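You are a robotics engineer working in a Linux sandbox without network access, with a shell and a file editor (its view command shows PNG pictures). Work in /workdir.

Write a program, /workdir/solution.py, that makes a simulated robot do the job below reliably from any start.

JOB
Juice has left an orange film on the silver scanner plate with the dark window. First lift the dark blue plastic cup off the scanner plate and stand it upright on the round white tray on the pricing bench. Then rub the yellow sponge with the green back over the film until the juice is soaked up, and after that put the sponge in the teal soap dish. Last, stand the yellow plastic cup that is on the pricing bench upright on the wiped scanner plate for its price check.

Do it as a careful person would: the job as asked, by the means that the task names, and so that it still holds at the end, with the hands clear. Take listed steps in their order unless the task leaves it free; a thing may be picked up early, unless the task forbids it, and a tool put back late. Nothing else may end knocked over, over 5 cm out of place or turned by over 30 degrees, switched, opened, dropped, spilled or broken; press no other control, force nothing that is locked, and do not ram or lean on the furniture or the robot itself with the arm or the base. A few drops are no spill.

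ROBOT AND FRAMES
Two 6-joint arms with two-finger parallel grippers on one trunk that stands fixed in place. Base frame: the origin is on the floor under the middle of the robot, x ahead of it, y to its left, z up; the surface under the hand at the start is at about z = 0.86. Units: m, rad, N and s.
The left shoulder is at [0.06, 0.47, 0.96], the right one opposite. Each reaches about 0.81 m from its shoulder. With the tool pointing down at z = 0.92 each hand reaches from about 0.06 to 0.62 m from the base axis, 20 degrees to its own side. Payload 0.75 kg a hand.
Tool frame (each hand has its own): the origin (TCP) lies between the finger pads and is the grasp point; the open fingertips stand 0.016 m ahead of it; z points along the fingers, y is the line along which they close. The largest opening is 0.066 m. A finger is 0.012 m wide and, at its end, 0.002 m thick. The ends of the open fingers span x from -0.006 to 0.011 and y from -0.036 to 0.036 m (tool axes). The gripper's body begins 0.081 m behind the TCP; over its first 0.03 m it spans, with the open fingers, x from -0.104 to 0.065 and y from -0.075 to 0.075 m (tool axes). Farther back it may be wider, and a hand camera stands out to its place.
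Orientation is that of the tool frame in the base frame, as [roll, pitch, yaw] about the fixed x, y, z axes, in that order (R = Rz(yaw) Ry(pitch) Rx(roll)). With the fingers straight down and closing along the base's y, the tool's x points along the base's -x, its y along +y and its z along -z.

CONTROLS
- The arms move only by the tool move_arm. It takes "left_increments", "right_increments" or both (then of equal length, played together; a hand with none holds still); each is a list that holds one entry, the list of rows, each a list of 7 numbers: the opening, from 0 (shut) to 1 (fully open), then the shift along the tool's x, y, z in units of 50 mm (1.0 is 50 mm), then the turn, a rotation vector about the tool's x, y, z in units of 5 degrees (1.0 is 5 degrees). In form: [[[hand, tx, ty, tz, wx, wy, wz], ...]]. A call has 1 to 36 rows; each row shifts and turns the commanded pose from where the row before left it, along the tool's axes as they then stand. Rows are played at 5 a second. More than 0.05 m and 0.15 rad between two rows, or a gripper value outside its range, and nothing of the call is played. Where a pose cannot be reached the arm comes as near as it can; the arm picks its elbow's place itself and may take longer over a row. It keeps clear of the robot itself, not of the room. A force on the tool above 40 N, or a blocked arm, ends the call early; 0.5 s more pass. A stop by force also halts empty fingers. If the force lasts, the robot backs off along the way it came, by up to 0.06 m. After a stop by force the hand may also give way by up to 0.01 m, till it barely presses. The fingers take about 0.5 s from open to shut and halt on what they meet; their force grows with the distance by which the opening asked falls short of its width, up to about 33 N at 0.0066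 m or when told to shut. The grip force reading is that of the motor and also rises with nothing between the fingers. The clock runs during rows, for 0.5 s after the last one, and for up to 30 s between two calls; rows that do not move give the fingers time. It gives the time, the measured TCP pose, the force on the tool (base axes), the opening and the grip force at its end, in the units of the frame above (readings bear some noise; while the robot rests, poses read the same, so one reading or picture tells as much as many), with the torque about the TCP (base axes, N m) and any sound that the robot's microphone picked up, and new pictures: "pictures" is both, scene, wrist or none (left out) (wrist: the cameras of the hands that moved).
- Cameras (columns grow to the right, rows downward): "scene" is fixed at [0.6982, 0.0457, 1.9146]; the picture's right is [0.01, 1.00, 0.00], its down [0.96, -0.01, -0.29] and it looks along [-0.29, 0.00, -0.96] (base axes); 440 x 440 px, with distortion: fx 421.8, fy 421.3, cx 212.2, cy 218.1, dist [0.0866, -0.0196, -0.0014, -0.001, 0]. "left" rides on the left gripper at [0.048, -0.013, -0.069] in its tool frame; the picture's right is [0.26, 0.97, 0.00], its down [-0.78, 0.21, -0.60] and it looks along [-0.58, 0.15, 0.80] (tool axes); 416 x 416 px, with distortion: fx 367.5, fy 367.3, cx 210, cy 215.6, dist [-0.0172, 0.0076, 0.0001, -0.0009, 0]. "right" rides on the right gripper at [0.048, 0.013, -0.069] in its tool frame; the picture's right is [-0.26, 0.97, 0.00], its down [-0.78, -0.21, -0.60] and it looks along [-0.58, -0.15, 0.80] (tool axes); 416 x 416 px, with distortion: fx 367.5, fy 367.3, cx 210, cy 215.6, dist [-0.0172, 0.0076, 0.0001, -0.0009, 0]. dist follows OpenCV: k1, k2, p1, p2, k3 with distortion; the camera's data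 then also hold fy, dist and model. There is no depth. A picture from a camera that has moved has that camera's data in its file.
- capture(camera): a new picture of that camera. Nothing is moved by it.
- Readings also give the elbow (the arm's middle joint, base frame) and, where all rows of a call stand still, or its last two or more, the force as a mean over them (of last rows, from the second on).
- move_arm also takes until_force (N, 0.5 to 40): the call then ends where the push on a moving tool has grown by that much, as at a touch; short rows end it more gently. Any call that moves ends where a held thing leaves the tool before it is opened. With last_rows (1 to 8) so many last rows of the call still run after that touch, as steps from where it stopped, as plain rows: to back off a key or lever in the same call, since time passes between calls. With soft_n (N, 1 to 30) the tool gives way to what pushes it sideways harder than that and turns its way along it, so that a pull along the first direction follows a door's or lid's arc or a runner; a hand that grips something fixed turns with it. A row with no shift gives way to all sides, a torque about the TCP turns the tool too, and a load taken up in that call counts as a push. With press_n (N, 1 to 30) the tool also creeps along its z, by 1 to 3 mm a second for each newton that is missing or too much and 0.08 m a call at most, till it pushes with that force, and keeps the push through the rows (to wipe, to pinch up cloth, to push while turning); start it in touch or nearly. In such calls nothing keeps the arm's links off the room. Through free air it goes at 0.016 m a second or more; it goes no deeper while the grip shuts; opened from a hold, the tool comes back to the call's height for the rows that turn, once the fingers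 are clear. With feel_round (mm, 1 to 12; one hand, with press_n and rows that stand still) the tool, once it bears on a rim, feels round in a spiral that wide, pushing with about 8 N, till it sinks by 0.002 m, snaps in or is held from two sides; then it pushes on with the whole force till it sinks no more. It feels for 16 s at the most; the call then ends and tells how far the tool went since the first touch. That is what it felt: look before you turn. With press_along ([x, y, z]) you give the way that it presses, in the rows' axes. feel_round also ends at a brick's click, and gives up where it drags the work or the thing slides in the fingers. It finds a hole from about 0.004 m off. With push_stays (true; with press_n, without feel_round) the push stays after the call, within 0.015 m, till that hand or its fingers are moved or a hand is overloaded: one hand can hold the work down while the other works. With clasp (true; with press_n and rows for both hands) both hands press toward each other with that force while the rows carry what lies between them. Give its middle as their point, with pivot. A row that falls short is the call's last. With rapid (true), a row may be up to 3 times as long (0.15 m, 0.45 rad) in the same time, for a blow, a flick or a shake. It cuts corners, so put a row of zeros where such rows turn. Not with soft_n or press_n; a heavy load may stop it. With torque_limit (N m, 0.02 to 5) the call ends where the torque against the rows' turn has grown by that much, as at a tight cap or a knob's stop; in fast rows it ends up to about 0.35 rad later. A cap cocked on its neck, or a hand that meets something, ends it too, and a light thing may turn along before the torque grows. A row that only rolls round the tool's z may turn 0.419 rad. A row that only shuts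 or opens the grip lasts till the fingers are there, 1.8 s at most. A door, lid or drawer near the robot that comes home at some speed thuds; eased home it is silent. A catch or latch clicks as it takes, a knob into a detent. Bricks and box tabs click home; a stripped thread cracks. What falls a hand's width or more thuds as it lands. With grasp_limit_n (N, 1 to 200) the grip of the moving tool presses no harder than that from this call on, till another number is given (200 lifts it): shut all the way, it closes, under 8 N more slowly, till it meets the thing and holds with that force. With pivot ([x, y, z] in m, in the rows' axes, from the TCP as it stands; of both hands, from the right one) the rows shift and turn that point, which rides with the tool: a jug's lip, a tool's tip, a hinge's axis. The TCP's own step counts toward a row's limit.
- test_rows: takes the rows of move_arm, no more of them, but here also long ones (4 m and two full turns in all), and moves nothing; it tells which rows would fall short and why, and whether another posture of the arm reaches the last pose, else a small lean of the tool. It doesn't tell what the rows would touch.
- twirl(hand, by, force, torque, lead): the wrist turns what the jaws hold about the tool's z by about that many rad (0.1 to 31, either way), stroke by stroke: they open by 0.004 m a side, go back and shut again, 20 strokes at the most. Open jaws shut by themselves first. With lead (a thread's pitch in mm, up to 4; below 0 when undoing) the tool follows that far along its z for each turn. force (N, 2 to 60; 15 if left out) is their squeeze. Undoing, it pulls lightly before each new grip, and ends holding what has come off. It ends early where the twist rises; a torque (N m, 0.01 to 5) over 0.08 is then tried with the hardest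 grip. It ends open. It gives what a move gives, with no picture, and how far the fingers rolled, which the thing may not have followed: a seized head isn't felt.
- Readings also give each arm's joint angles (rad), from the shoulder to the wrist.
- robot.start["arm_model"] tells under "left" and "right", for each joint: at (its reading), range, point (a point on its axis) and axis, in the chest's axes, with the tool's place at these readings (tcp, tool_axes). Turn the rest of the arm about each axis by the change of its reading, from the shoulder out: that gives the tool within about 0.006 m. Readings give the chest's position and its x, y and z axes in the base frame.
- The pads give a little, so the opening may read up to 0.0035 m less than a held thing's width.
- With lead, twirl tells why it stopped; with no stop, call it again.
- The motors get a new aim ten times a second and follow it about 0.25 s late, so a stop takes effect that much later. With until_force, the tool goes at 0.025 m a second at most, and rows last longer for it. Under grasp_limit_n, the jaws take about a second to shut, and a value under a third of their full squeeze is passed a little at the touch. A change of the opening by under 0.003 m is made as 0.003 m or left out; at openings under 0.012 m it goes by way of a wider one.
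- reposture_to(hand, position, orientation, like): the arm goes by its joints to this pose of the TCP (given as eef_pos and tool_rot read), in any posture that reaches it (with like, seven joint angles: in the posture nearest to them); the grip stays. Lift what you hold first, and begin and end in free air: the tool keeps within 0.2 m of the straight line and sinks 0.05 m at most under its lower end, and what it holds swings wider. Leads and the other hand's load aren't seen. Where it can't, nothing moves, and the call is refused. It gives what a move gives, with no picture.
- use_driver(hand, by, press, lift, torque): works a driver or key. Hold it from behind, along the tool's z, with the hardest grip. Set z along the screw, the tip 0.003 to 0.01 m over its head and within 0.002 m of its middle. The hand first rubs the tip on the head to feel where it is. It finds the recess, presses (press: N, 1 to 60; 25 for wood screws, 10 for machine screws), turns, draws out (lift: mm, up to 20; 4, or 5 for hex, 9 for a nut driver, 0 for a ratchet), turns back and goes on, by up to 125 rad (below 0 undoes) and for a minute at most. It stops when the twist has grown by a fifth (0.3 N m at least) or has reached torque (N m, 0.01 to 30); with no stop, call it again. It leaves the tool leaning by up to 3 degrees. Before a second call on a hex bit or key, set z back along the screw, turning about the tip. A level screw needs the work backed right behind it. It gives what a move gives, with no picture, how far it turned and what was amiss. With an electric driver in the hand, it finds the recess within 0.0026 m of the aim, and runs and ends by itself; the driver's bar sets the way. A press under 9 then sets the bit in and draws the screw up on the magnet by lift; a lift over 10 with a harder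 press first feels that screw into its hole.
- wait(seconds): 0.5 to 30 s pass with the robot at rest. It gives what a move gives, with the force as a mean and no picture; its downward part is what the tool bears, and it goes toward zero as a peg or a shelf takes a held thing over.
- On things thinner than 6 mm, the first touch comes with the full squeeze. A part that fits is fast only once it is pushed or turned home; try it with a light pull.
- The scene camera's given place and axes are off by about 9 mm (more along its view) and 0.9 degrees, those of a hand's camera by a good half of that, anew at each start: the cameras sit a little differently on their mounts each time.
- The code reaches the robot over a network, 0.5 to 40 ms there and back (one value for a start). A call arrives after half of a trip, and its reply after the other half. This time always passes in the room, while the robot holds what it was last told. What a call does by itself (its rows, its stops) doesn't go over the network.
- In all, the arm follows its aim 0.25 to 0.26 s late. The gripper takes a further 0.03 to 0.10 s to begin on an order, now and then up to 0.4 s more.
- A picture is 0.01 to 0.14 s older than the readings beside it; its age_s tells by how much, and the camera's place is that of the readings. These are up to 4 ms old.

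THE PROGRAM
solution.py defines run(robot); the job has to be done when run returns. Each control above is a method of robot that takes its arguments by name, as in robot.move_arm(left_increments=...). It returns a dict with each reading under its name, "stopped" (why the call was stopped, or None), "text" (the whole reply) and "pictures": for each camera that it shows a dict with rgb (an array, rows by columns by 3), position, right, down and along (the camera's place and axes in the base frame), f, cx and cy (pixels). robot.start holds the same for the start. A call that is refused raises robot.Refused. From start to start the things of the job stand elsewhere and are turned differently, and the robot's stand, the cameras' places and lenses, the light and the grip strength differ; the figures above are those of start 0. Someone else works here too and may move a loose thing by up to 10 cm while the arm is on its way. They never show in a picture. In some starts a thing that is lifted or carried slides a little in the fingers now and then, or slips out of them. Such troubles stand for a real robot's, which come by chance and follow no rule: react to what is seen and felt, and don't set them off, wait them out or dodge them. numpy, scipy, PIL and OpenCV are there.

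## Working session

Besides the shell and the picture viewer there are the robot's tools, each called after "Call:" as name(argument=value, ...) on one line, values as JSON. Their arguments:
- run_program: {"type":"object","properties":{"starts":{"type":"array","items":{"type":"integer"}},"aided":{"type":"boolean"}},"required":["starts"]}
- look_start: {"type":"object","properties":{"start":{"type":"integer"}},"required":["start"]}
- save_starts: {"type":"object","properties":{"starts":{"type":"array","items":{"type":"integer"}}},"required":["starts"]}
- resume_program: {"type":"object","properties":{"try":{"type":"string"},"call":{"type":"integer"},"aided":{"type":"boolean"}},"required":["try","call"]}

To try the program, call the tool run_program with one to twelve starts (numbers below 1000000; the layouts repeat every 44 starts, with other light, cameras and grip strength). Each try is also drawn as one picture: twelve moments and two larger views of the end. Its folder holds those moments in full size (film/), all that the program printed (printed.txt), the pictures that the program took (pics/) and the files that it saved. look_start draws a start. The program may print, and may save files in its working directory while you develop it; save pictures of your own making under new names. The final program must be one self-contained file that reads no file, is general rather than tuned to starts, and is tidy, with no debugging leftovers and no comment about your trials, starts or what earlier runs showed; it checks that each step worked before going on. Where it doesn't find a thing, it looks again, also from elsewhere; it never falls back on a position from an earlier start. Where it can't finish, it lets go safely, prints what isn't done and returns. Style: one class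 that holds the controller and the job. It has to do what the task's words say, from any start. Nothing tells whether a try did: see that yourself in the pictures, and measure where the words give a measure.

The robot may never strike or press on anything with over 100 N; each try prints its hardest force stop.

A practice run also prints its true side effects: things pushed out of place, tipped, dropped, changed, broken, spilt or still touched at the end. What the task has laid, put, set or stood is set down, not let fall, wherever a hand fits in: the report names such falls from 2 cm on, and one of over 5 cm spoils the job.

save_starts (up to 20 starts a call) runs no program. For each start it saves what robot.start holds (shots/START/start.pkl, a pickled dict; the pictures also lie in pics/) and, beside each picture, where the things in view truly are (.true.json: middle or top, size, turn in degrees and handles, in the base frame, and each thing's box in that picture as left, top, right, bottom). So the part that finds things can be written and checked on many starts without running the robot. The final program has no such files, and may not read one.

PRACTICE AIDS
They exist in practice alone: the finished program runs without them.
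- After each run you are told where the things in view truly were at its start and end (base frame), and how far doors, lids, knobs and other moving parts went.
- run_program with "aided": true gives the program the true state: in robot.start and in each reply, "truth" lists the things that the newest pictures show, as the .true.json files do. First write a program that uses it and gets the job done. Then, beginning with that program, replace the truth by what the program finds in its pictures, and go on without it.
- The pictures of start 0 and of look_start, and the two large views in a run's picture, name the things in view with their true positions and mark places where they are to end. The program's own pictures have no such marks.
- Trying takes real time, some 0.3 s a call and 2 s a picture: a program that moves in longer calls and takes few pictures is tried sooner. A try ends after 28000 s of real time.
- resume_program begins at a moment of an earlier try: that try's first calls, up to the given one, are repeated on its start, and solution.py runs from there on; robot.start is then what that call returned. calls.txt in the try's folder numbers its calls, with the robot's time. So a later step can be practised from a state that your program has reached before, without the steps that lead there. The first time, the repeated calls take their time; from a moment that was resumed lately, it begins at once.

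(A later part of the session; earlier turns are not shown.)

View /tmp/m.png

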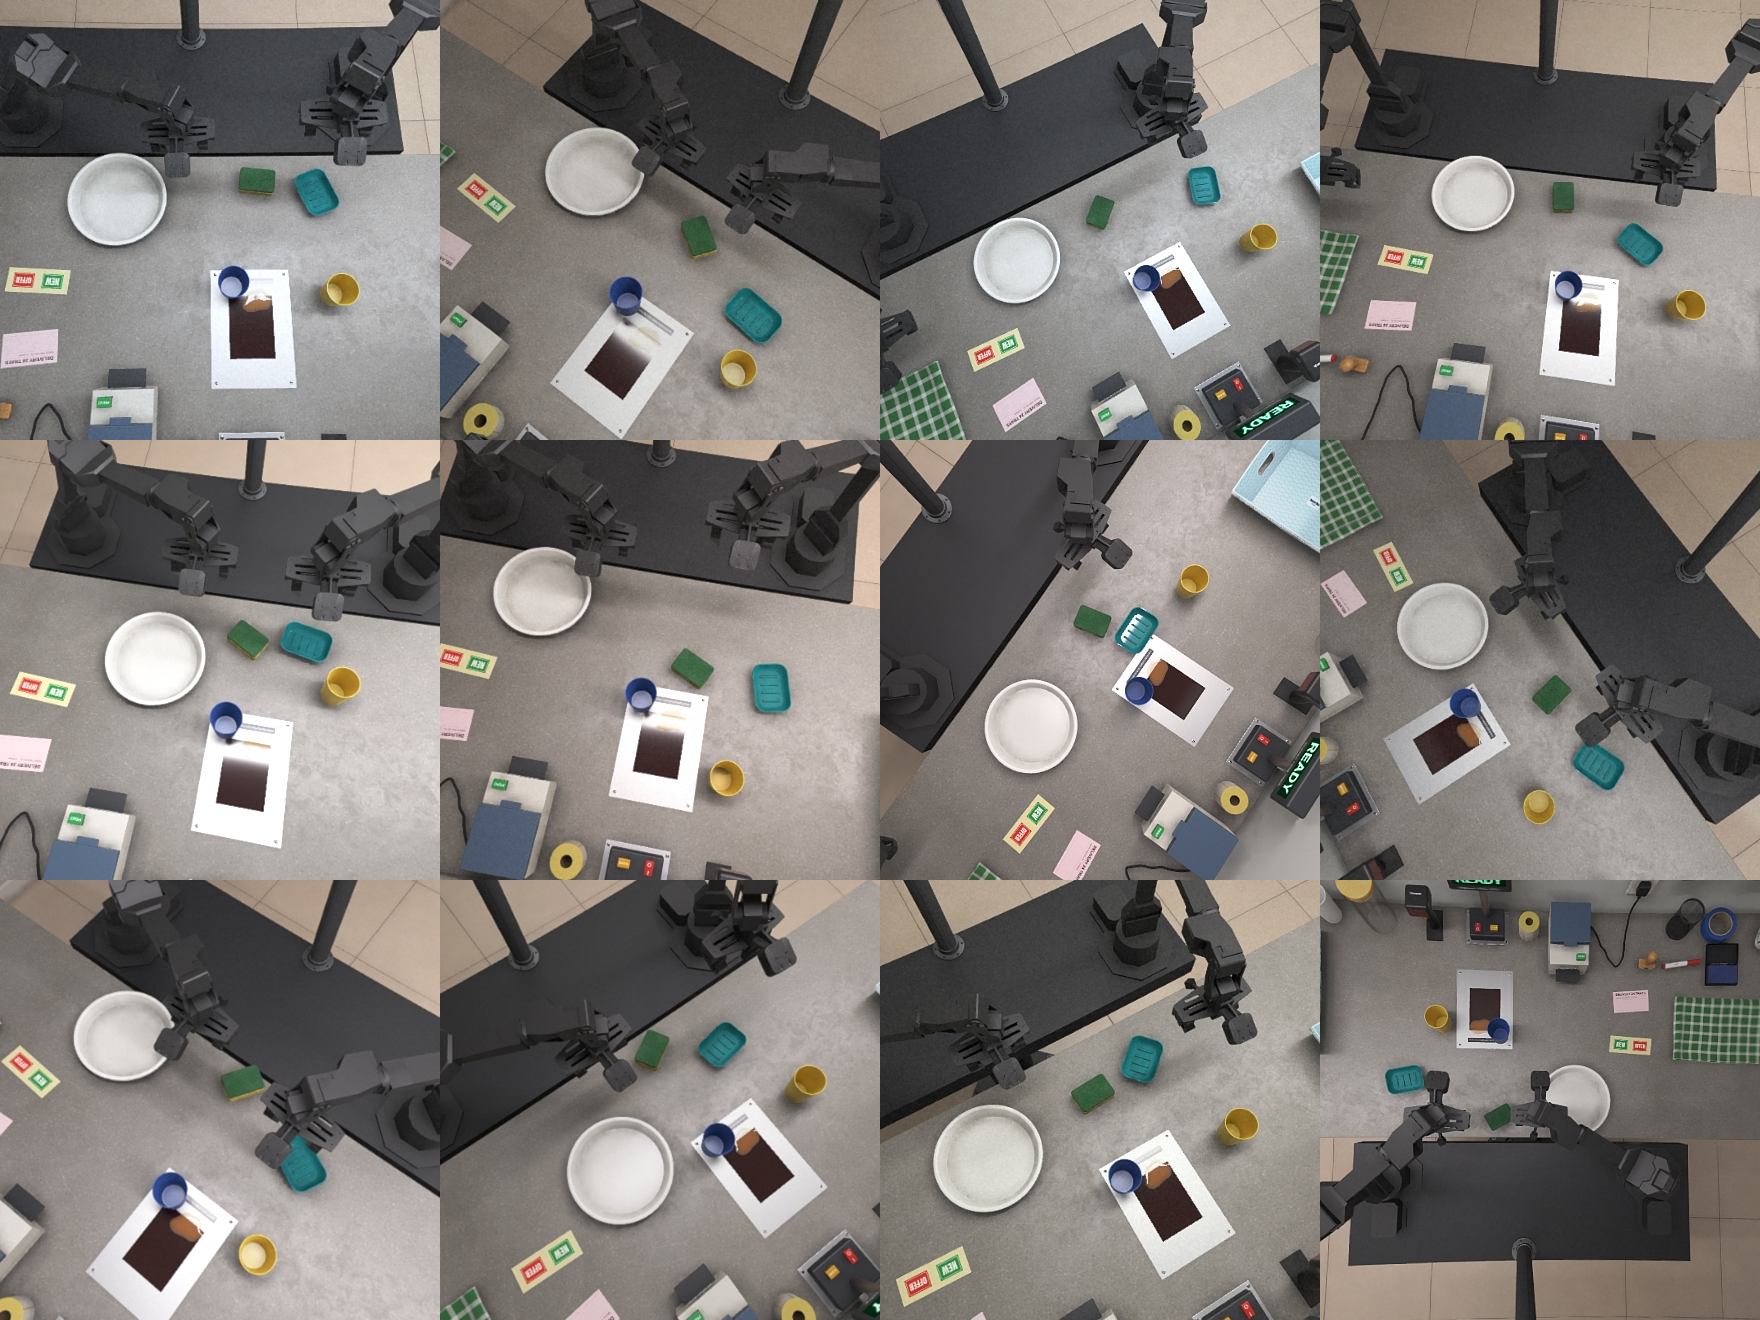

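```bash
cd /workdir; cat > /tmp/tab.py <<'E'
import json,pickle,numpy as np,glob,os
for i in sorted(int(d) for d in os.listdir('shots')):
    t=json.load(open(f'shots/{i}/pics/000_scene.true.json'))['things']
    s=pickle.load(open(f'shots/{i}/start.pkl','rb'))
    out=[]
    for x in t:
        c=x.get('centre',x.get('top'))
        y=x.get('yaw')
        if 'corners' in x:
            k=np.array(x['corners']);d=k[0]-k[3]; y=round(np.degrees(np.arctan2(d[1],d[0])))
        out.append(f"{x['name'][:4]} {c[0]:.3f} {c[1]:.3f} {c[2]:.3f}"+(f" y{y:.0f}" if x['name'][:2] in('sp','so','sc') else ''))
    print(i,' | '.join(out))
for i in sorted(int(d) for d in os.listdir('shots')):
    t=json.load(open(f'shots/{i}/pics/000_scene.true.json'))['things']
    s=pickle.load(open(f'shots/{i}/start.pkl','rb'))
    print(i,s['left_eef_pos'],s['right_eef_pos'],s['pictures']['scene']['position'],s['pictures']['scene']['f'],s['chest position'],s['arm_model']['left']['point'][1],s['arm_model']['right']['point'][1],[x.get('size') for x in t if 'size' in x][:3])
E
python3 /tmp/tab.py
python3 -c "
from PIL import Image
for k,(a,b) in enumerate([(12,24),(24,40)]):
  n=b-a
  im=Image.new('RGB',(440*4,440*(n//4)))
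  for i in range(n): im.paste(Image.open(f'shots/{a+i}/pics/000_scene.png'),(440*(i%4),440*(i//4)))
  im.save(f'/tmp/m{k}.png')
"
```

```text
0 plas 0.564 0.103 0.912 | roun 0.331 -0.190 0.876 | spon 0.283 0.178 0.876 y83 | soap 0.316 0.335 0.872 y-158 | plas 0.583 0.353 0.910 | scan 0.660 0.150 0.862 y-90
1 plas 0.555 -0.016 0.912 | roun 0.325 -0.292 0.876 | spon 0.321 0.027 0.876 y53 | soap 0.410 0.239 0.872 y-98 | plas 0.547 0.273 0.910 | scan 0.660 0.050 0.862 y-90
2 plas 0.569 0.136 0.912 | roun 0.339 -0.166 0.876 | spon 0.325 0.123 0.876 y41 | soap 0.401 0.455 0.872 y159 | plas 0.620 0.485 0.910 | scan 0.660 0.200 0.862 y-90 | prom 0.538 -0.365 0.861 | back 0.540 -0.330 0.860 | prom 0.542 -0.295 0.861 | tea  0.593 -0.650 0.863 | deli 0.700 -0.330 0.860
3 plas 0.571 0.148 0.912 | roun 0.311 -0.167 0.876 | spon 0.287 0.113 0.876 y6 | soap 0.409 0.353 0.872 y54 | plas 0.579 0.462 0.910 | scan 0.660 0.200 0.862 y-90 | prom 0.538 -0.365 0.861 | back 0.540 -0.330 0.860 | prom 0.542 -0.295 0.861 | tea  0.593 -0.650 0.863 | deli 0.700 -0.330 0.860
4 plas 0.560 0.040 0.912 | roun 0.417 -0.165 0.876 | spon 0.327 0.060 0.876 y59 | soap 0.309 0.210 0.872 y77 | plas 0.433 0.289 0.910 | scan 0.660 0.100 0.862 y-90
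5 plas 0.563 0.085 0.912 | roun 0.321 -0.227 0.876 | spon 0.460 0.197 0.876 y63 | soap 0.473 0.399 0.872 y-168 | plas 0.714 0.304 0.910 | scan 0.660 0.150 0.862 y-90 | prom 0.542 -0.345 0.861
6 plas 0.577 -0.113 0.912 | roun 0.393 -0.357 0.876 | spon 0.366 -0.021 0.876 y12 | soap 0.484 0.028 0.873 y-89 | plas 0.532 0.213 0.910 | scan 0.660 -0.050 0.862 y-90 | prom 0.538 -0.615 0.861 | back 0.540 -0.580 0.860 | prom 0.542 -0.545 0.861 | tea  0.593 -0.900 0.863
7 plas 0.560 0.004 0.912 | roun 0.506 -0.232 0.876 | spon 0.355 0.098 0.876 y12 | soap 0.353 0.318 0.872 y113 | plas 0.534 0.311 0.910 | scan 0.660 0.050 0.862 y-90
8 plas 0.566 0.101 0.912 | roun 0.326 -0.251 0.876 | spon 0.249 0.064 0.876 y56 | soap 0.332 0.287 0.872 y63 | plas 0.558 0.318 0.910 | scan 0.660 0.150 0.862 y-90
9 plas 0.560 0.090 0.912 | roun 0.472 -0.128 0.876 | spon 0.265 0.119 0.876 y30 | soap 0.363 0.278 0.872 y-81 | plas 0.577 0.352 0.910 | scan 0.660 0.150 0.862 y-90
10 plas 0.623 0.084 0.912 | roun 0.417 -0.162 0.876 | spon 0.401 0.131 0.876 y3 | soap 0.382 0.288 0.872 y131 | plas 0.652 0.372 0.910 | scan 0.710 0.150 0.862 y-90
11 plas 0.566 0.094 0.912 | roun 0.335 -0.173 0.876 | spon 0.275 0.092 0.876 y30 | soap 0.402 0.419 0.872 y-78 | plas 0.602 0.294 0.910 | scan 0.660 0.150 0.862 y-90
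12 plas 0.560 0.090 0.912 | roun 0.348 -0.155 0.876 | spon 0.262 0.165 0.876 y33 | soap 0.381 0.425 0.872 y31 | plas 0.645 0.353 0.910 | scan 0.660 0.150 0.862 y-90
13 plas 0.560 0.090 0.912 | roun 0.393 -0.119 0.876 | spon 0.276 0.153 0.876 y56 | soap 0.380 0.433 0.872 y-122 | plas 0.542 0.356 0.910 | scan 0.660 0.150 0.862 y-90 | prom 0.538 -0.415 0.861 | back 0.540 -0.380 0.860 | prom 0.542 -0.345 0.861 | tea  0.593 -0.700 0.863 | deli 0.700 -0.380 0.860
14 plas 0.560 -0.010 0.912 | roun 0.437 -0.228 0.876 | spon 0.272 0.120 0.876 y80 | soap 0.394 0.353 0.872 y-124 | plas 0.532 0.289 0.910 | scan 0.660 0.050 0.862 y-90 | prom 0.537 -0.515 0.861 | back 0.540 -0.480 0.860 | tea  0.593 -0.800 0.863 | prom 0.542 -0.445 0.861 | deli 0.700 -0.480 0.860
15 plas 0.550 0.082 0.912 | roun 0.396 -0.144 0.876 | spon 0.431 0.236 0.876 y62 | soap 0.362 0.423 0.872 y25 | plas 0.562 0.442 0.910 | scan 0.660 0.150 0.862 y-90 | prom 0.542 -0.345 0.861
16 plas 0.560 0.090 0.912 | roun 0.459 -0.097 0.876 | spon 0.311 0.157 0.876 y61 | soap 0.471 0.413 0.872 y-92 | plas 0.666 0.349 0.910 | scan 0.660 0.150 0.862 y-90 | prom 0.538 -0.415 0.861 | back 0.540 -0.380 0.860 | prom 0.542 -0.345 0.861 | tea  0.593 -0.700 0.863 | deli 0.700 -0.380 0.860
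17 plas 0.560 0.090 0.912 | roun 0.344 -0.157 0.876 | spon 0.320 0.029 0.876 y0 | soap 0.354 0.277 0.872 y12 | plas 0.568 0.440 0.910 | scan 0.660 0.150 0.862 y-90 | tea  0.593 -0.700 0.863 | prom 0.537 -0.415 0.861 | back 0.540 -0.380 0.860 | prom 0.542 -0.345 0.861
18 plas 0.571 0.083 0.912 | roun 0.348 -0.130 0.876 | spon 0.394 0.104 0.876 y70 | soap 0.400 0.467 0.872 y38 | plas 0.657 0.368 0.910 | scan 0.660 0.150 0.862 y-90 | prom 0.538 -0.415 0.861 | back 0.540 -0.380 0.860 | prom 0.542 -0.345 0.861 | tea  0.593 -0.700 0.863 | deli 0.700 -0.380 0.860
19 plas 0.560 0.040 0.912 | roun 0.319 -0.236 0.876 | spon 0.271 0.097 0.876 y18 | soap 0.418 0.156 0.872 y-71 | plas 0.631 0.409 0.910 | scan 0.660 0.100 0.862 y-90
20 plas 0.573 0.051 0.912 | roun 0.322 -0.151 0.876 | spon 0.365 0.100 0.876 y74 | soap 0.374 0.350 0.872 y112 | plas 0.643 0.244 0.910 | scan 0.660 0.100 0.862 y-90 | tea  0.593 -0.750 0.863 | back 0.540 -0.430 0.860 | prom 0.542 -0.395 0.861 | deli 0.700 -0.430 0.860
21 plas 0.560 0.090 0.912 | roun 0.393 -0.115 0.876 | spon 0.307 0.215 0.876 y5 | soap 0.473 0.342 0.872 y-85 | plas 0.655 0.327 0.910 | scan 0.660 0.150 0.862 y-90 | prom 0.542 -0.345 0.861
22 plas 0.564 0.046 0.912 | roun 0.320 -0.162 0.876 | spon 0.337 0.105 0.876 y63 | soap 0.312 0.334 0.872 y-127 | plas 0.495 0.397 0.910 | scan 0.660 0.100 0.862 y-90 | tea  0.593 -0.750 0.863 | back 0.540 -0.430 0.860 | prom 0.542 -0.395 0.861 | deli 0.700 -0.430 0.860
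23 plas 0.560 -0.110 0.912 | roun 0.344 -0.429 0.876 | spon 0.402 -0.047 0.876 y77 | soap 0.324 0.112 0.872 y-172 | plas 0.549 0.236 0.910 | scan 0.660 -0.050 0.862 y-90 | prom 0.542 -0.545 0.861
24 plas 0.568 0.107 0.912 | roun 0.336 -0.230 0.876 | spon 0.334 0.147 0.876 y63 | soap 0.363 0.316 0.872 y-96 | plas 0.697 0.337 0.910 | scan 0.660 0.150 0.862 y-90 | prom 0.542 -0.345 0.861
25 plas 0.560 0.090 0.912 | roun 0.308 -0.155 0.876 | spon 0.251 0.118 0.876 y27 | soap 0.448 0.375 0.872 y124 | plas 0.663 0.389 0.910 | scan 0.660 0.150 0.862 y-90 | prom 0.542 -0.345 0.861
26 plas 0.570 0.052 0.912 | roun 0.453 -0.178 0.876 | spon 0.453 0.089 0.876 y51 | soap 0.436 0.385 0.872 y-108 | plas 0.610 0.315 0.910 | scan 0.660 0.100 0.862 y-90
27 plas 0.553 -0.021 0.912 | roun 0.319 -0.256 0.876 | spon 0.354 0.015 0.876 y56 | soap 0.391 0.215 0.872 y42 | plas 0.551 0.283 0.910 | scan 0.660 0.050 0.862 y-90
28 plas 0.563 0.108 0.912 | roun 0.343 -0.249 0.876 | spon 0.453 0.126 0.876 y86 | soap 0.372 0.401 0.872 y-118 | plas 0.682 0.369 0.910 | scan 0.660 0.150 0.862 y-90 | tea  0.593 -0.700 0.863 | prom 0.538 -0.415 0.861 | back 0.540 -0.380 0.860 | prom 0.542 -0.345 0.861
29 plas 0.558 0.106 0.912 | roun 0.324 -0.250 0.876 | spon 0.391 0.176 0.876 y57 | soap 0.326 0.396 0.872 y167 | plas 0.542 0.398 0.910 | scan 0.660 0.150 0.862 y-90 | tea  0.593 -0.700 0.863 | prom 0.538 -0.415 0.861 | back 0.540 -0.380 0.860 | prom 0.542 -0.345 0.861 | deli 0.700 -0.380 0.860
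30 plas 0.571 0.104 0.912 | roun 0.466 -0.150 0.876 | spon 0.414 0.117 0.876 y50 | soap 0.421 0.289 0.872 y-150 | plas 0.656 0.369 0.910 | scan 0.660 0.150 0.862 y-90 | prom 0.542 -0.345 0.861
31 plas 0.568 -0.012 0.912 | roun 0.361 -0.206 0.876 | spon 0.462 0.084 0.876 y0 | soap 0.424 0.310 0.872 y-177 | plas 0.524 0.184 0.910 | scan 0.660 0.050 0.862 y-90
32 plas 0.570 -0.014 0.912 | roun 0.370 -0.311 0.876 | spon 0.294 -0.083 0.876 y72 | soap 0.329 0.161 0.872 y-43 | plas 0.517 0.273 0.910 | scan 0.660 0.050 0.862 y-90 | tea  0.593 -0.800 0.863 | prom 0.538 -0.515 0.861 | back 0.540 -0.480 0.860 | prom 0.542 -0.445 0.861
33 plas 0.575 0.142 0.912 | roun 0.421 -0.092 0.876 | spon 0.363 0.308 0.876 y22 | soap 0.416 0.468 0.872 y-14 | plas 0.560 0.448 0.910 | scan 0.660 0.200 0.862 y-90 | prom 0.542 -0.295 0.861 | back 0.540 -0.330 0.860
34 plas 0.560 0.090 0.912 | roun 0.336 -0.155 0.876 | spon 0.348 0.188 0.876 y15 | soap 0.409 0.382 0.872 y-22 | plas 0.704 0.363 0.910 | scan 0.660 0.150 0.862 y-90 | tea  0.593 -0.700 0.863 | prom 0.537 -0.415 0.861 | back 0.540 -0.380 0.860 | prom 0.542 -0.345 0.861 | deli 0.700 -0.380 0.860
35 plas 0.560 -0.010 0.912 | roun 0.383 -0.220 0.876 | spon 0.366 0.012 0.876 y79 | soap 0.349 0.339 0.872 y-138 | plas 0.593 0.294 0.910 | scan 0.660 0.050 0.862 y-90 | prom 0.538 -0.515 0.861 | tea  0.593 -0.800 0.863 | back 0.540 -0.480 0.860 | prom 0.542 -0.445 0.861 | deli 0.700 -0.480 0.860
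36 plas 0.573 0.141 0.912 | roun 0.370 -0.152 0.876 | spon 0.367 0.081 0.876 y27 | soap 0.337 0.413 0.872 y-154 | plas 0.575 0.497 0.910 | scan 0.660 0.200 0.862 y-90 | prom 0.542 -0.295 0.861
37 plas 0.563 0.004 0.912 | roun 0.325 -0.280 0.876 | spon 0.286 0.123 0.876 y54 | soap 0.429 0.176 0.872 y-171 | plas 0.610 0.246 0.910 | scan 0.660 0.050 0.862 y-90
38 plas 0.560 0.090 0.912 | roun 0.416 -0.147 0.876 | spon 0.317 0.082 0.876 y80 | soap 0.434 0.185 0.872 y-179 | plas 0.593 0.342 0.910 | scan 0.660 0.150 0.862 y-90 | prom 0.542 -0.345 0.861
39 plas 0.554 0.099 0.912 | roun 0.351 -0.220 0.876 | spon 0.304 0.201 0.876 y32 | soap 0.411 0.382 0.872 y134 | plas 0.665 0.304 0.910 | scan 0.660 0.150 0.862 y-90
0 [0.3043, 0.2869, 1.1714] [0.2894, -0.0194, 1.072] [0.6982 0.0457 1.9146] 421.8 [-0.0, -0.0, 0.96] [0.06, 0.47, 0.0] [0.06, -0.47, 0.0] [[0.074, 0.072, 0.1], [0.254, 0.254, 0.032], [0.125, 0.09, 0.024]]
1 [0.2638, 0.121, 1.0731] [0.2742, -0.0951, 1.0727] [0.8184 0.2401 2.1884] 571.5 [0.0001, -0.0001, 0.9598] [0.06, 0.47, 0.0] [0.06, -0.47, 0.0] [[0.074, 0.072, 0.1], [0.254, 0.254, 0.032], [0.125, 0.09, 0.024]]
2 [0.288, 0.3045, 1.1788] [0.3958, -0.4707, 1.0366] [ 0.5673 -0.0413  1.9961] 364.5 [-0.0001, -0.0001, 0.9599] [0.06, 0.47, 0.0] [0.06, -0.47, 0.0] [[0.074, 0.072, 0.1], [0.254, 0.254, 0.032], [0.125, 0.09, 0.024]]
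3 [0.3009, 0.3265, 1.0747] [0.3962, -0.4711, 1.0365] [0.7426 0.0546 1.9288] 355.1 [-0.0001, 0.0002, 0.96] [0.06, 0.47, 0.0] [0.06, -0.47, 0.0] [[0.074, 0.072, 0.1], [0.254, 0.254, 0.032], [0.125, 0.09, 0.024]]
4 [0.3047, 0.1816, 1.1064] [0.2829, -0.0631, 1.0726] [0.7579 0.0615 1.8299] 404.8 [-0.0001, 0.0, 0.96] [0.06, 0.47, 0.0] [0.06, -0.47, 0.0] [[0.074, 0.072, 0.1], [0.254, 0.254, 0.032], [0.125, 0.09, 0.024]]
5 [0.2692, 0.2299, 1.1573] [0.2865, -0.046, 1.0713] [0.7622 0.142  1.924 ] 426.2 [0.0001, 0.0001, 0.9601] [0.06, 0.47, 0.0] [0.06, -0.47, 0.0] [[0.074, 0.072, 0.1], [0.254, 0.254, 0.032], [0.125, 0.09, 0.024]]
6 [0.2788, 0.0806, 1.0948] [0.3036, -0.741, 1.061] [ 0.4836 -0.1709  2.0019] 395.3 [-0.0001, -0.0001, 0.9599] [0.06, 0.47, 0.0] [0.06, -0.47, 0.0] [[0.074, 0.072, 0.1], [0.254, 0.254, 0.032], [0.125, 0.09, 0.024]]
7 [0.279, 0.2183, 1.1345] [0.276, -0.0883, 1.0721] [0.4605 0.1887 1.928 ] 391.8 [0.0001, 0.0001, 0.96] [0.06, 0.47, 0.0] [0.06, -0.47, 0.0] [[0.074, 0.072, 0.1], [0.254, 0.254, 0.032], [0.125, 0.09, 0.024]]
8 [0.345, 0.2378, 1.0735] [0.2893, -0.0205, 1.0715] [0.6253 0.2642 1.8926] 443.6 [-0.0001, -0.0, 0.9601] [0.06, 0.47, 0.0] [0.06, -0.47, 0.0] [[0.074, 0.072, 0.1], [0.254, 0.254, 0.032], [0.125, 0.09, 0.024]]
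9 [0.3106, 0.2802, 1.1702] [0.2878, -0.0353, 1.0723] [ 0.6154 -0.1356  1.8485] 395.5 [0.0001, -0.0001, 0.9601] [0.06, 0.47, 0.0] [0.06, -0.47, 0.0] [[0.074, 0.072, 0.1], [0.254, 0.254, 0.032], [0.125, 0.09, 0.024]]
10 [0.4319, 0.377, 1.0739] [0.2885, -0.0274, 1.0714] [ 0.6964 -0.0375  1.8983] 426.7 [0.0001, -0.0, 0.9601] [0.06, 0.47, 0.0] [0.06, -0.47, 0.0] [[0.074, 0.072, 0.1], [0.254, 0.254, 0.032], [0.125, 0.09, 0.024]]
11 [0.2792, 0.2185, 1.1262] [0.2893, -0.0242, 1.0715] [0.3145 0.0246 1.9633] 300.8 [0.0, 0.0, 0.9602] [0.06, 0.47, 0.0] [0.06, -0.47, 0.0] [[0.074, 0.072, 0.1], [0.254, 0.254, 0.032], [0.125, 0.09, 0.024]]
12 [0.3781, 0.3414, 1.0741] [0.2882, -0.0352, 1.0718] [0.1659 0.1051 1.9259] 367.0 [0.0001, 0.0, 0.96] [0.06, 0.47, 0.0] [0.06, -0.47, 0.0] [[0.074, 0.072, 0.1], [0.254, 0.254, 0.032], [0.125, 0.09, 0.024]]
13 [0.3095, 0.2815, 1.1081] [0.3959, -0.4691, 1.0363] [0.7905 0.0157 1.964 ] 354.5 [0.0001, 0.0, 0.96] [0.06, 0.47, 0.0] [0.06, -0.47, 0.0] [[0.074, 0.072, 0.1], [0.254, 0.254, 0.032], [0.125, 0.09, 0.024]]
14 [0.307, 0.1771, 1.0733] [0.3683, -0.6649, 1.061] [ 0.3834 -0.0924  2.0619] 438.9 [-0.0001, -0.0, 0.9599] [0.06, 0.47, 0.0] [0.06, -0.47, 0.0] [[0.074, 0.072, 0.1], [0.254, 0.254, 0.032], [0.125, 0.09, 0.024]]
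15 [0.3117, 0.3521, 1.1363] [0.288, -0.0366, 1.0711] [0.6596 0.2046 1.9241] 438.7 [-0.0001, 0.0001, 0.9601] [0.06, 0.47, 0.0] [0.06, -0.47, 0.0] [[0.074, 0.072, 0.1], [0.254, 0.254, 0.032], [0.125, 0.09, 0.024]]
16 [0.3456, 0.3371, 1.1238] [0.3959, -0.4695, 1.0364] [0.8573 0.159  1.904 ] 371.1 [-0.0001, -0.0001, 0.9599] [0.06, 0.47, 0.0] [0.06, -0.47, 0.0] [[0.074, 0.072, 0.1], [0.254, 0.254, 0.032], [0.125, 0.09, 0.024]]
17 [0.304, 0.2879, 1.1773] [0.3859, -0.6327, 1.0565] [ 0.6919 -0.2011  2.0062] 446.6 [-0.0, -0.0002, 0.9601] [0.06, 0.47, 0.0] [0.06, -0.47, 0.0] [[0.074, 0.072, 0.1], [0.254, 0.254, 0.032], [0.125, 0.09, 0.024]]
18 [0.4006, 0.3072, 1.0739] [0.3959, -0.4694, 1.0367] [ 0.5328 -0.0181  2.0184] 390.7 [0.0, 0.0001, 0.96] [0.06, 0.47, 0.0] [0.06, -0.47, 0.0] [[0.074, 0.072, 0.1], [0.254, 0.254, 0.032], [0.125, 0.09, 0.024]]
19 [0.2878, 0.2075, 1.1139] [0.2799, -0.0762, 1.0726] [0.5175 0.1122 1.9744] 351.6 [-0.0002, -0.0001, 0.96] [0.06, 0.47, 0.0] [0.06, -0.47, 0.0] [[0.074, 0.072, 0.1], [0.254, 0.254, 0.032], [0.125, 0.09, 0.024]]
20 [0.4026, 0.3525, 1.0741] [0.376, -0.6519, 1.0577] [ 0.3508 -0.3397  2.0192] 504.8 [0.0, 0.0001, 0.9601] [0.06, 0.47, 0.0] [0.06, -0.47, 0.0] [[0.074, 0.072, 0.1], [0.254, 0.254, 0.032], [0.125, 0.09, 0.024]]
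21 [0.3591, 0.3102, 1.074] [0.2855, -0.0485, 1.0723] [0.6562 0.1684 1.8879] 516.0 [-0.0001, 0.0, 0.96] [0.06, 0.47, 0.0] [0.06, -0.47, 0.0] [[0.074, 0.072, 0.1], [0.254, 0.254, 0.032], [0.125, 0.09, 0.024]]
22 [0.2925, 0.2002, 1.1459] [0.3854, -0.6354, 1.0604] [ 0.585  -0.2753  2.0124] 478.2 [-0.0001, -0.0001, 0.9599] [0.06, 0.47, 0.0] [0.06, -0.47, 0.0] [[0.074, 0.072, 0.1], [0.254, 0.254, 0.032], [0.125, 0.09, 0.024]]
23 [0.2677, 0.1104, 1.0728] [0.3527, -0.2248, 1.0736] [ 0.6566 -0.2156  1.9213] 398.6 [-0.0001, 0.0001, 0.9601] [0.06, 0.47, 0.0] [0.06, -0.47, 0.0] [[0.074, 0.072, 0.1], [0.254, 0.254, 0.032], [0.125, 0.09, 0.024]]
24 [0.2957, 0.1955, 1.1146] [0.2832, -0.0609, 1.0727] [0.4265 0.077  1.95  ] 403.1 [0.0, -0.0001, 0.9601] [0.06, 0.47, 0.0] [0.06, -0.47, 0.0] [[0.074, 0.072, 0.1], [0.254, 0.254, 0.032], [0.125, 0.09, 0.024]]
25 [0.3108, 0.2807, 1.1445] [0.2858, -0.0488, 1.0718] [0.621  0.0976 1.9554] 426.9 [-0.0, -0.0, 0.96] [0.06, 0.47, 0.0] [0.06, -0.47, 0.0] [[0.074, 0.072, 0.1], [0.254, 0.254, 0.032], [0.125, 0.09, 0.024]]
26 [0.357, 0.2178, 1.0736] [0.2833, -0.0611, 1.0719] [ 0.5385 -0.0349  1.9174] 352.1 [-0.0001, -0.0001, 0.9599] [0.06, 0.47, 0.0] [0.06, -0.47, 0.0] [[0.074, 0.072, 0.1], [0.254, 0.254, 0.032], [0.125, 0.09, 0.024]]
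27 [0.307, 0.1776, 1.0739] [0.2678, -0.1116, 1.1194] [0.6294 0.2147 1.8709] 476.7 [0.0, -0.0002, 0.9601] [0.06, 0.47, 0.0] [0.06, -0.47, 0.0] [[0.074, 0.072, 0.1], [0.254, 0.254, 0.032], [0.125, 0.09, 0.024]]
28 [0.3299, 0.2575, 1.0748] [0.3864, -0.633, 1.0618] [ 0.6389 -0.4509  1.9852] 420.3 [-0.0001, 0.0, 0.9601] [0.06, 0.47, 0.0] [0.06, -0.47, 0.0] [[0.074, 0.072, 0.1], [0.254, 0.254, 0.032], [0.125, 0.09, 0.024]]
29 [0.2909, 0.3008, 1.1571] [0.3921, -0.6198, 1.0573] [ 0.7302 -0.2808  2.0088] 358.6 [-0.0001, -0.0002, 0.96] [0.06, 0.47, 0.0] [0.06, -0.47, 0.0] [[0.074, 0.072, 0.1], [0.254, 0.254, 0.032], [0.125, 0.09, 0.024]]
30 [0.2847, 0.2111, 1.1486] [0.2843, -0.0581, 1.0722] [0.7163 0.1162 1.8494] 441.4 [-0.0, -0.0, 0.9602] [0.06, 0.47, 0.0] [0.06, -0.47, 0.0] [[0.074, 0.072, 0.1], [0.254, 0.254, 0.032], [0.125, 0.09, 0.024]]
31 [0.3451, 0.2368, 1.0739] [0.2755, -0.091, 1.0729] [ 0.6396 -0.0883  1.8925] 417.0 [0.0001, 0.0, 0.9601] [0.06, 0.47, 0.0] [0.06, -0.47, 0.0] [[0.074, 0.072, 0.1], [0.254, 0.254, 0.032], [0.125, 0.09, 0.024]]
32 [0.3158, 0.1602, 1.0733] [0.3374, -0.706, 1.0595] [ 0.7444 -0.3336  1.9414] 339.0 [0.0001, -0.0, 0.9599] [0.06, 0.47, 0.0] [0.06, -0.47, 0.0] [[0.074, 0.072, 0.1], [0.254, 0.254, 0.032], [0.125, 0.09, 0.024]]
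33 [0.3724, 0.4099, 1.1073] [0.2901, -0.0108, 1.0711] [ 0.531  -0.0591  1.9299] 418.7 [-0.0, -0.0002, 0.9599] [0.06, 0.47, 0.0] [0.06, -0.47, 0.0] [[0.074, 0.072, 0.1], [0.254, 0.254, 0.032], [0.125, 0.09, 0.024]]
34 [0.328, 0.2593, 1.1032] [0.391, -0.6218, 1.0577] [0.6783 0.2058 1.9757] 398.7 [-0.0, -0.0001, 0.9602] [0.06, 0.47, 0.0] [0.06, -0.47, 0.0] [[0.074, 0.072, 0.1], [0.254, 0.254, 0.032], [0.125, 0.09, 0.024]]
35 [0.3564, 0.2188, 1.0733] [0.3618, -0.675, 1.0654] [ 0.1375 -0.3088  2.0087] 506.3 [0.0001, 0.0001, 0.9602] [0.06, 0.47, 0.0] [0.06, -0.47, 0.0] [[0.074, 0.072, 0.1], [0.254, 0.254, 0.032], [0.125, 0.09, 0.024]]
36 [0.3493, 0.3481, 1.1319] [0.2902, -0.0125, 1.071] [0.6078 0.0317 1.9667] 369.7 [-0.0002, 0.0003, 0.9599] [0.06, 0.47, 0.0] [0.06, -0.47, 0.0] [[0.074, 0.072, 0.1], [0.254, 0.254, 0.032], [0.125, 0.09, 0.024]]
37 [0.265, 0.118, 1.0732] [0.2704, -0.1051, 1.0725] [ 0.4213 -0.2366  1.9157] 385.9 [0.0001, -0.0, 0.96] [0.06, 0.47, 0.0] [0.06, -0.47, 0.0] [[0.074, 0.072, 0.1], [0.254, 0.254, 0.032], [0.125, 0.09, 0.024]]
38 [0.3007, 0.1879, 1.0948] [0.2835, -0.0611, 1.0719] [ 0.7081 -0.0953  1.8564] 506.0 [0.0, 0.0002, 0.9601] [0.06, 0.47, 0.0] [0.06, -0.47, 0.0] [[0.074, 0.072, 0.1], [0.254, 0.254, 0.032], [0.125, 0.09, 0.024]]
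39 [0.2908, 0.2025, 1.1342] [0.2895, -0.0181, 1.0716] [0.5264 0.1086 1.9787] 453.9 [-0.0, -0.0002, 0.9598] [0.06, 0.47, 0.0] [0.06, -0.47, 0.0] [[0.074, 0.072, 0.1], [0.254, 0.254, 0.032], [0.125, 0.09, 0.024]]
```

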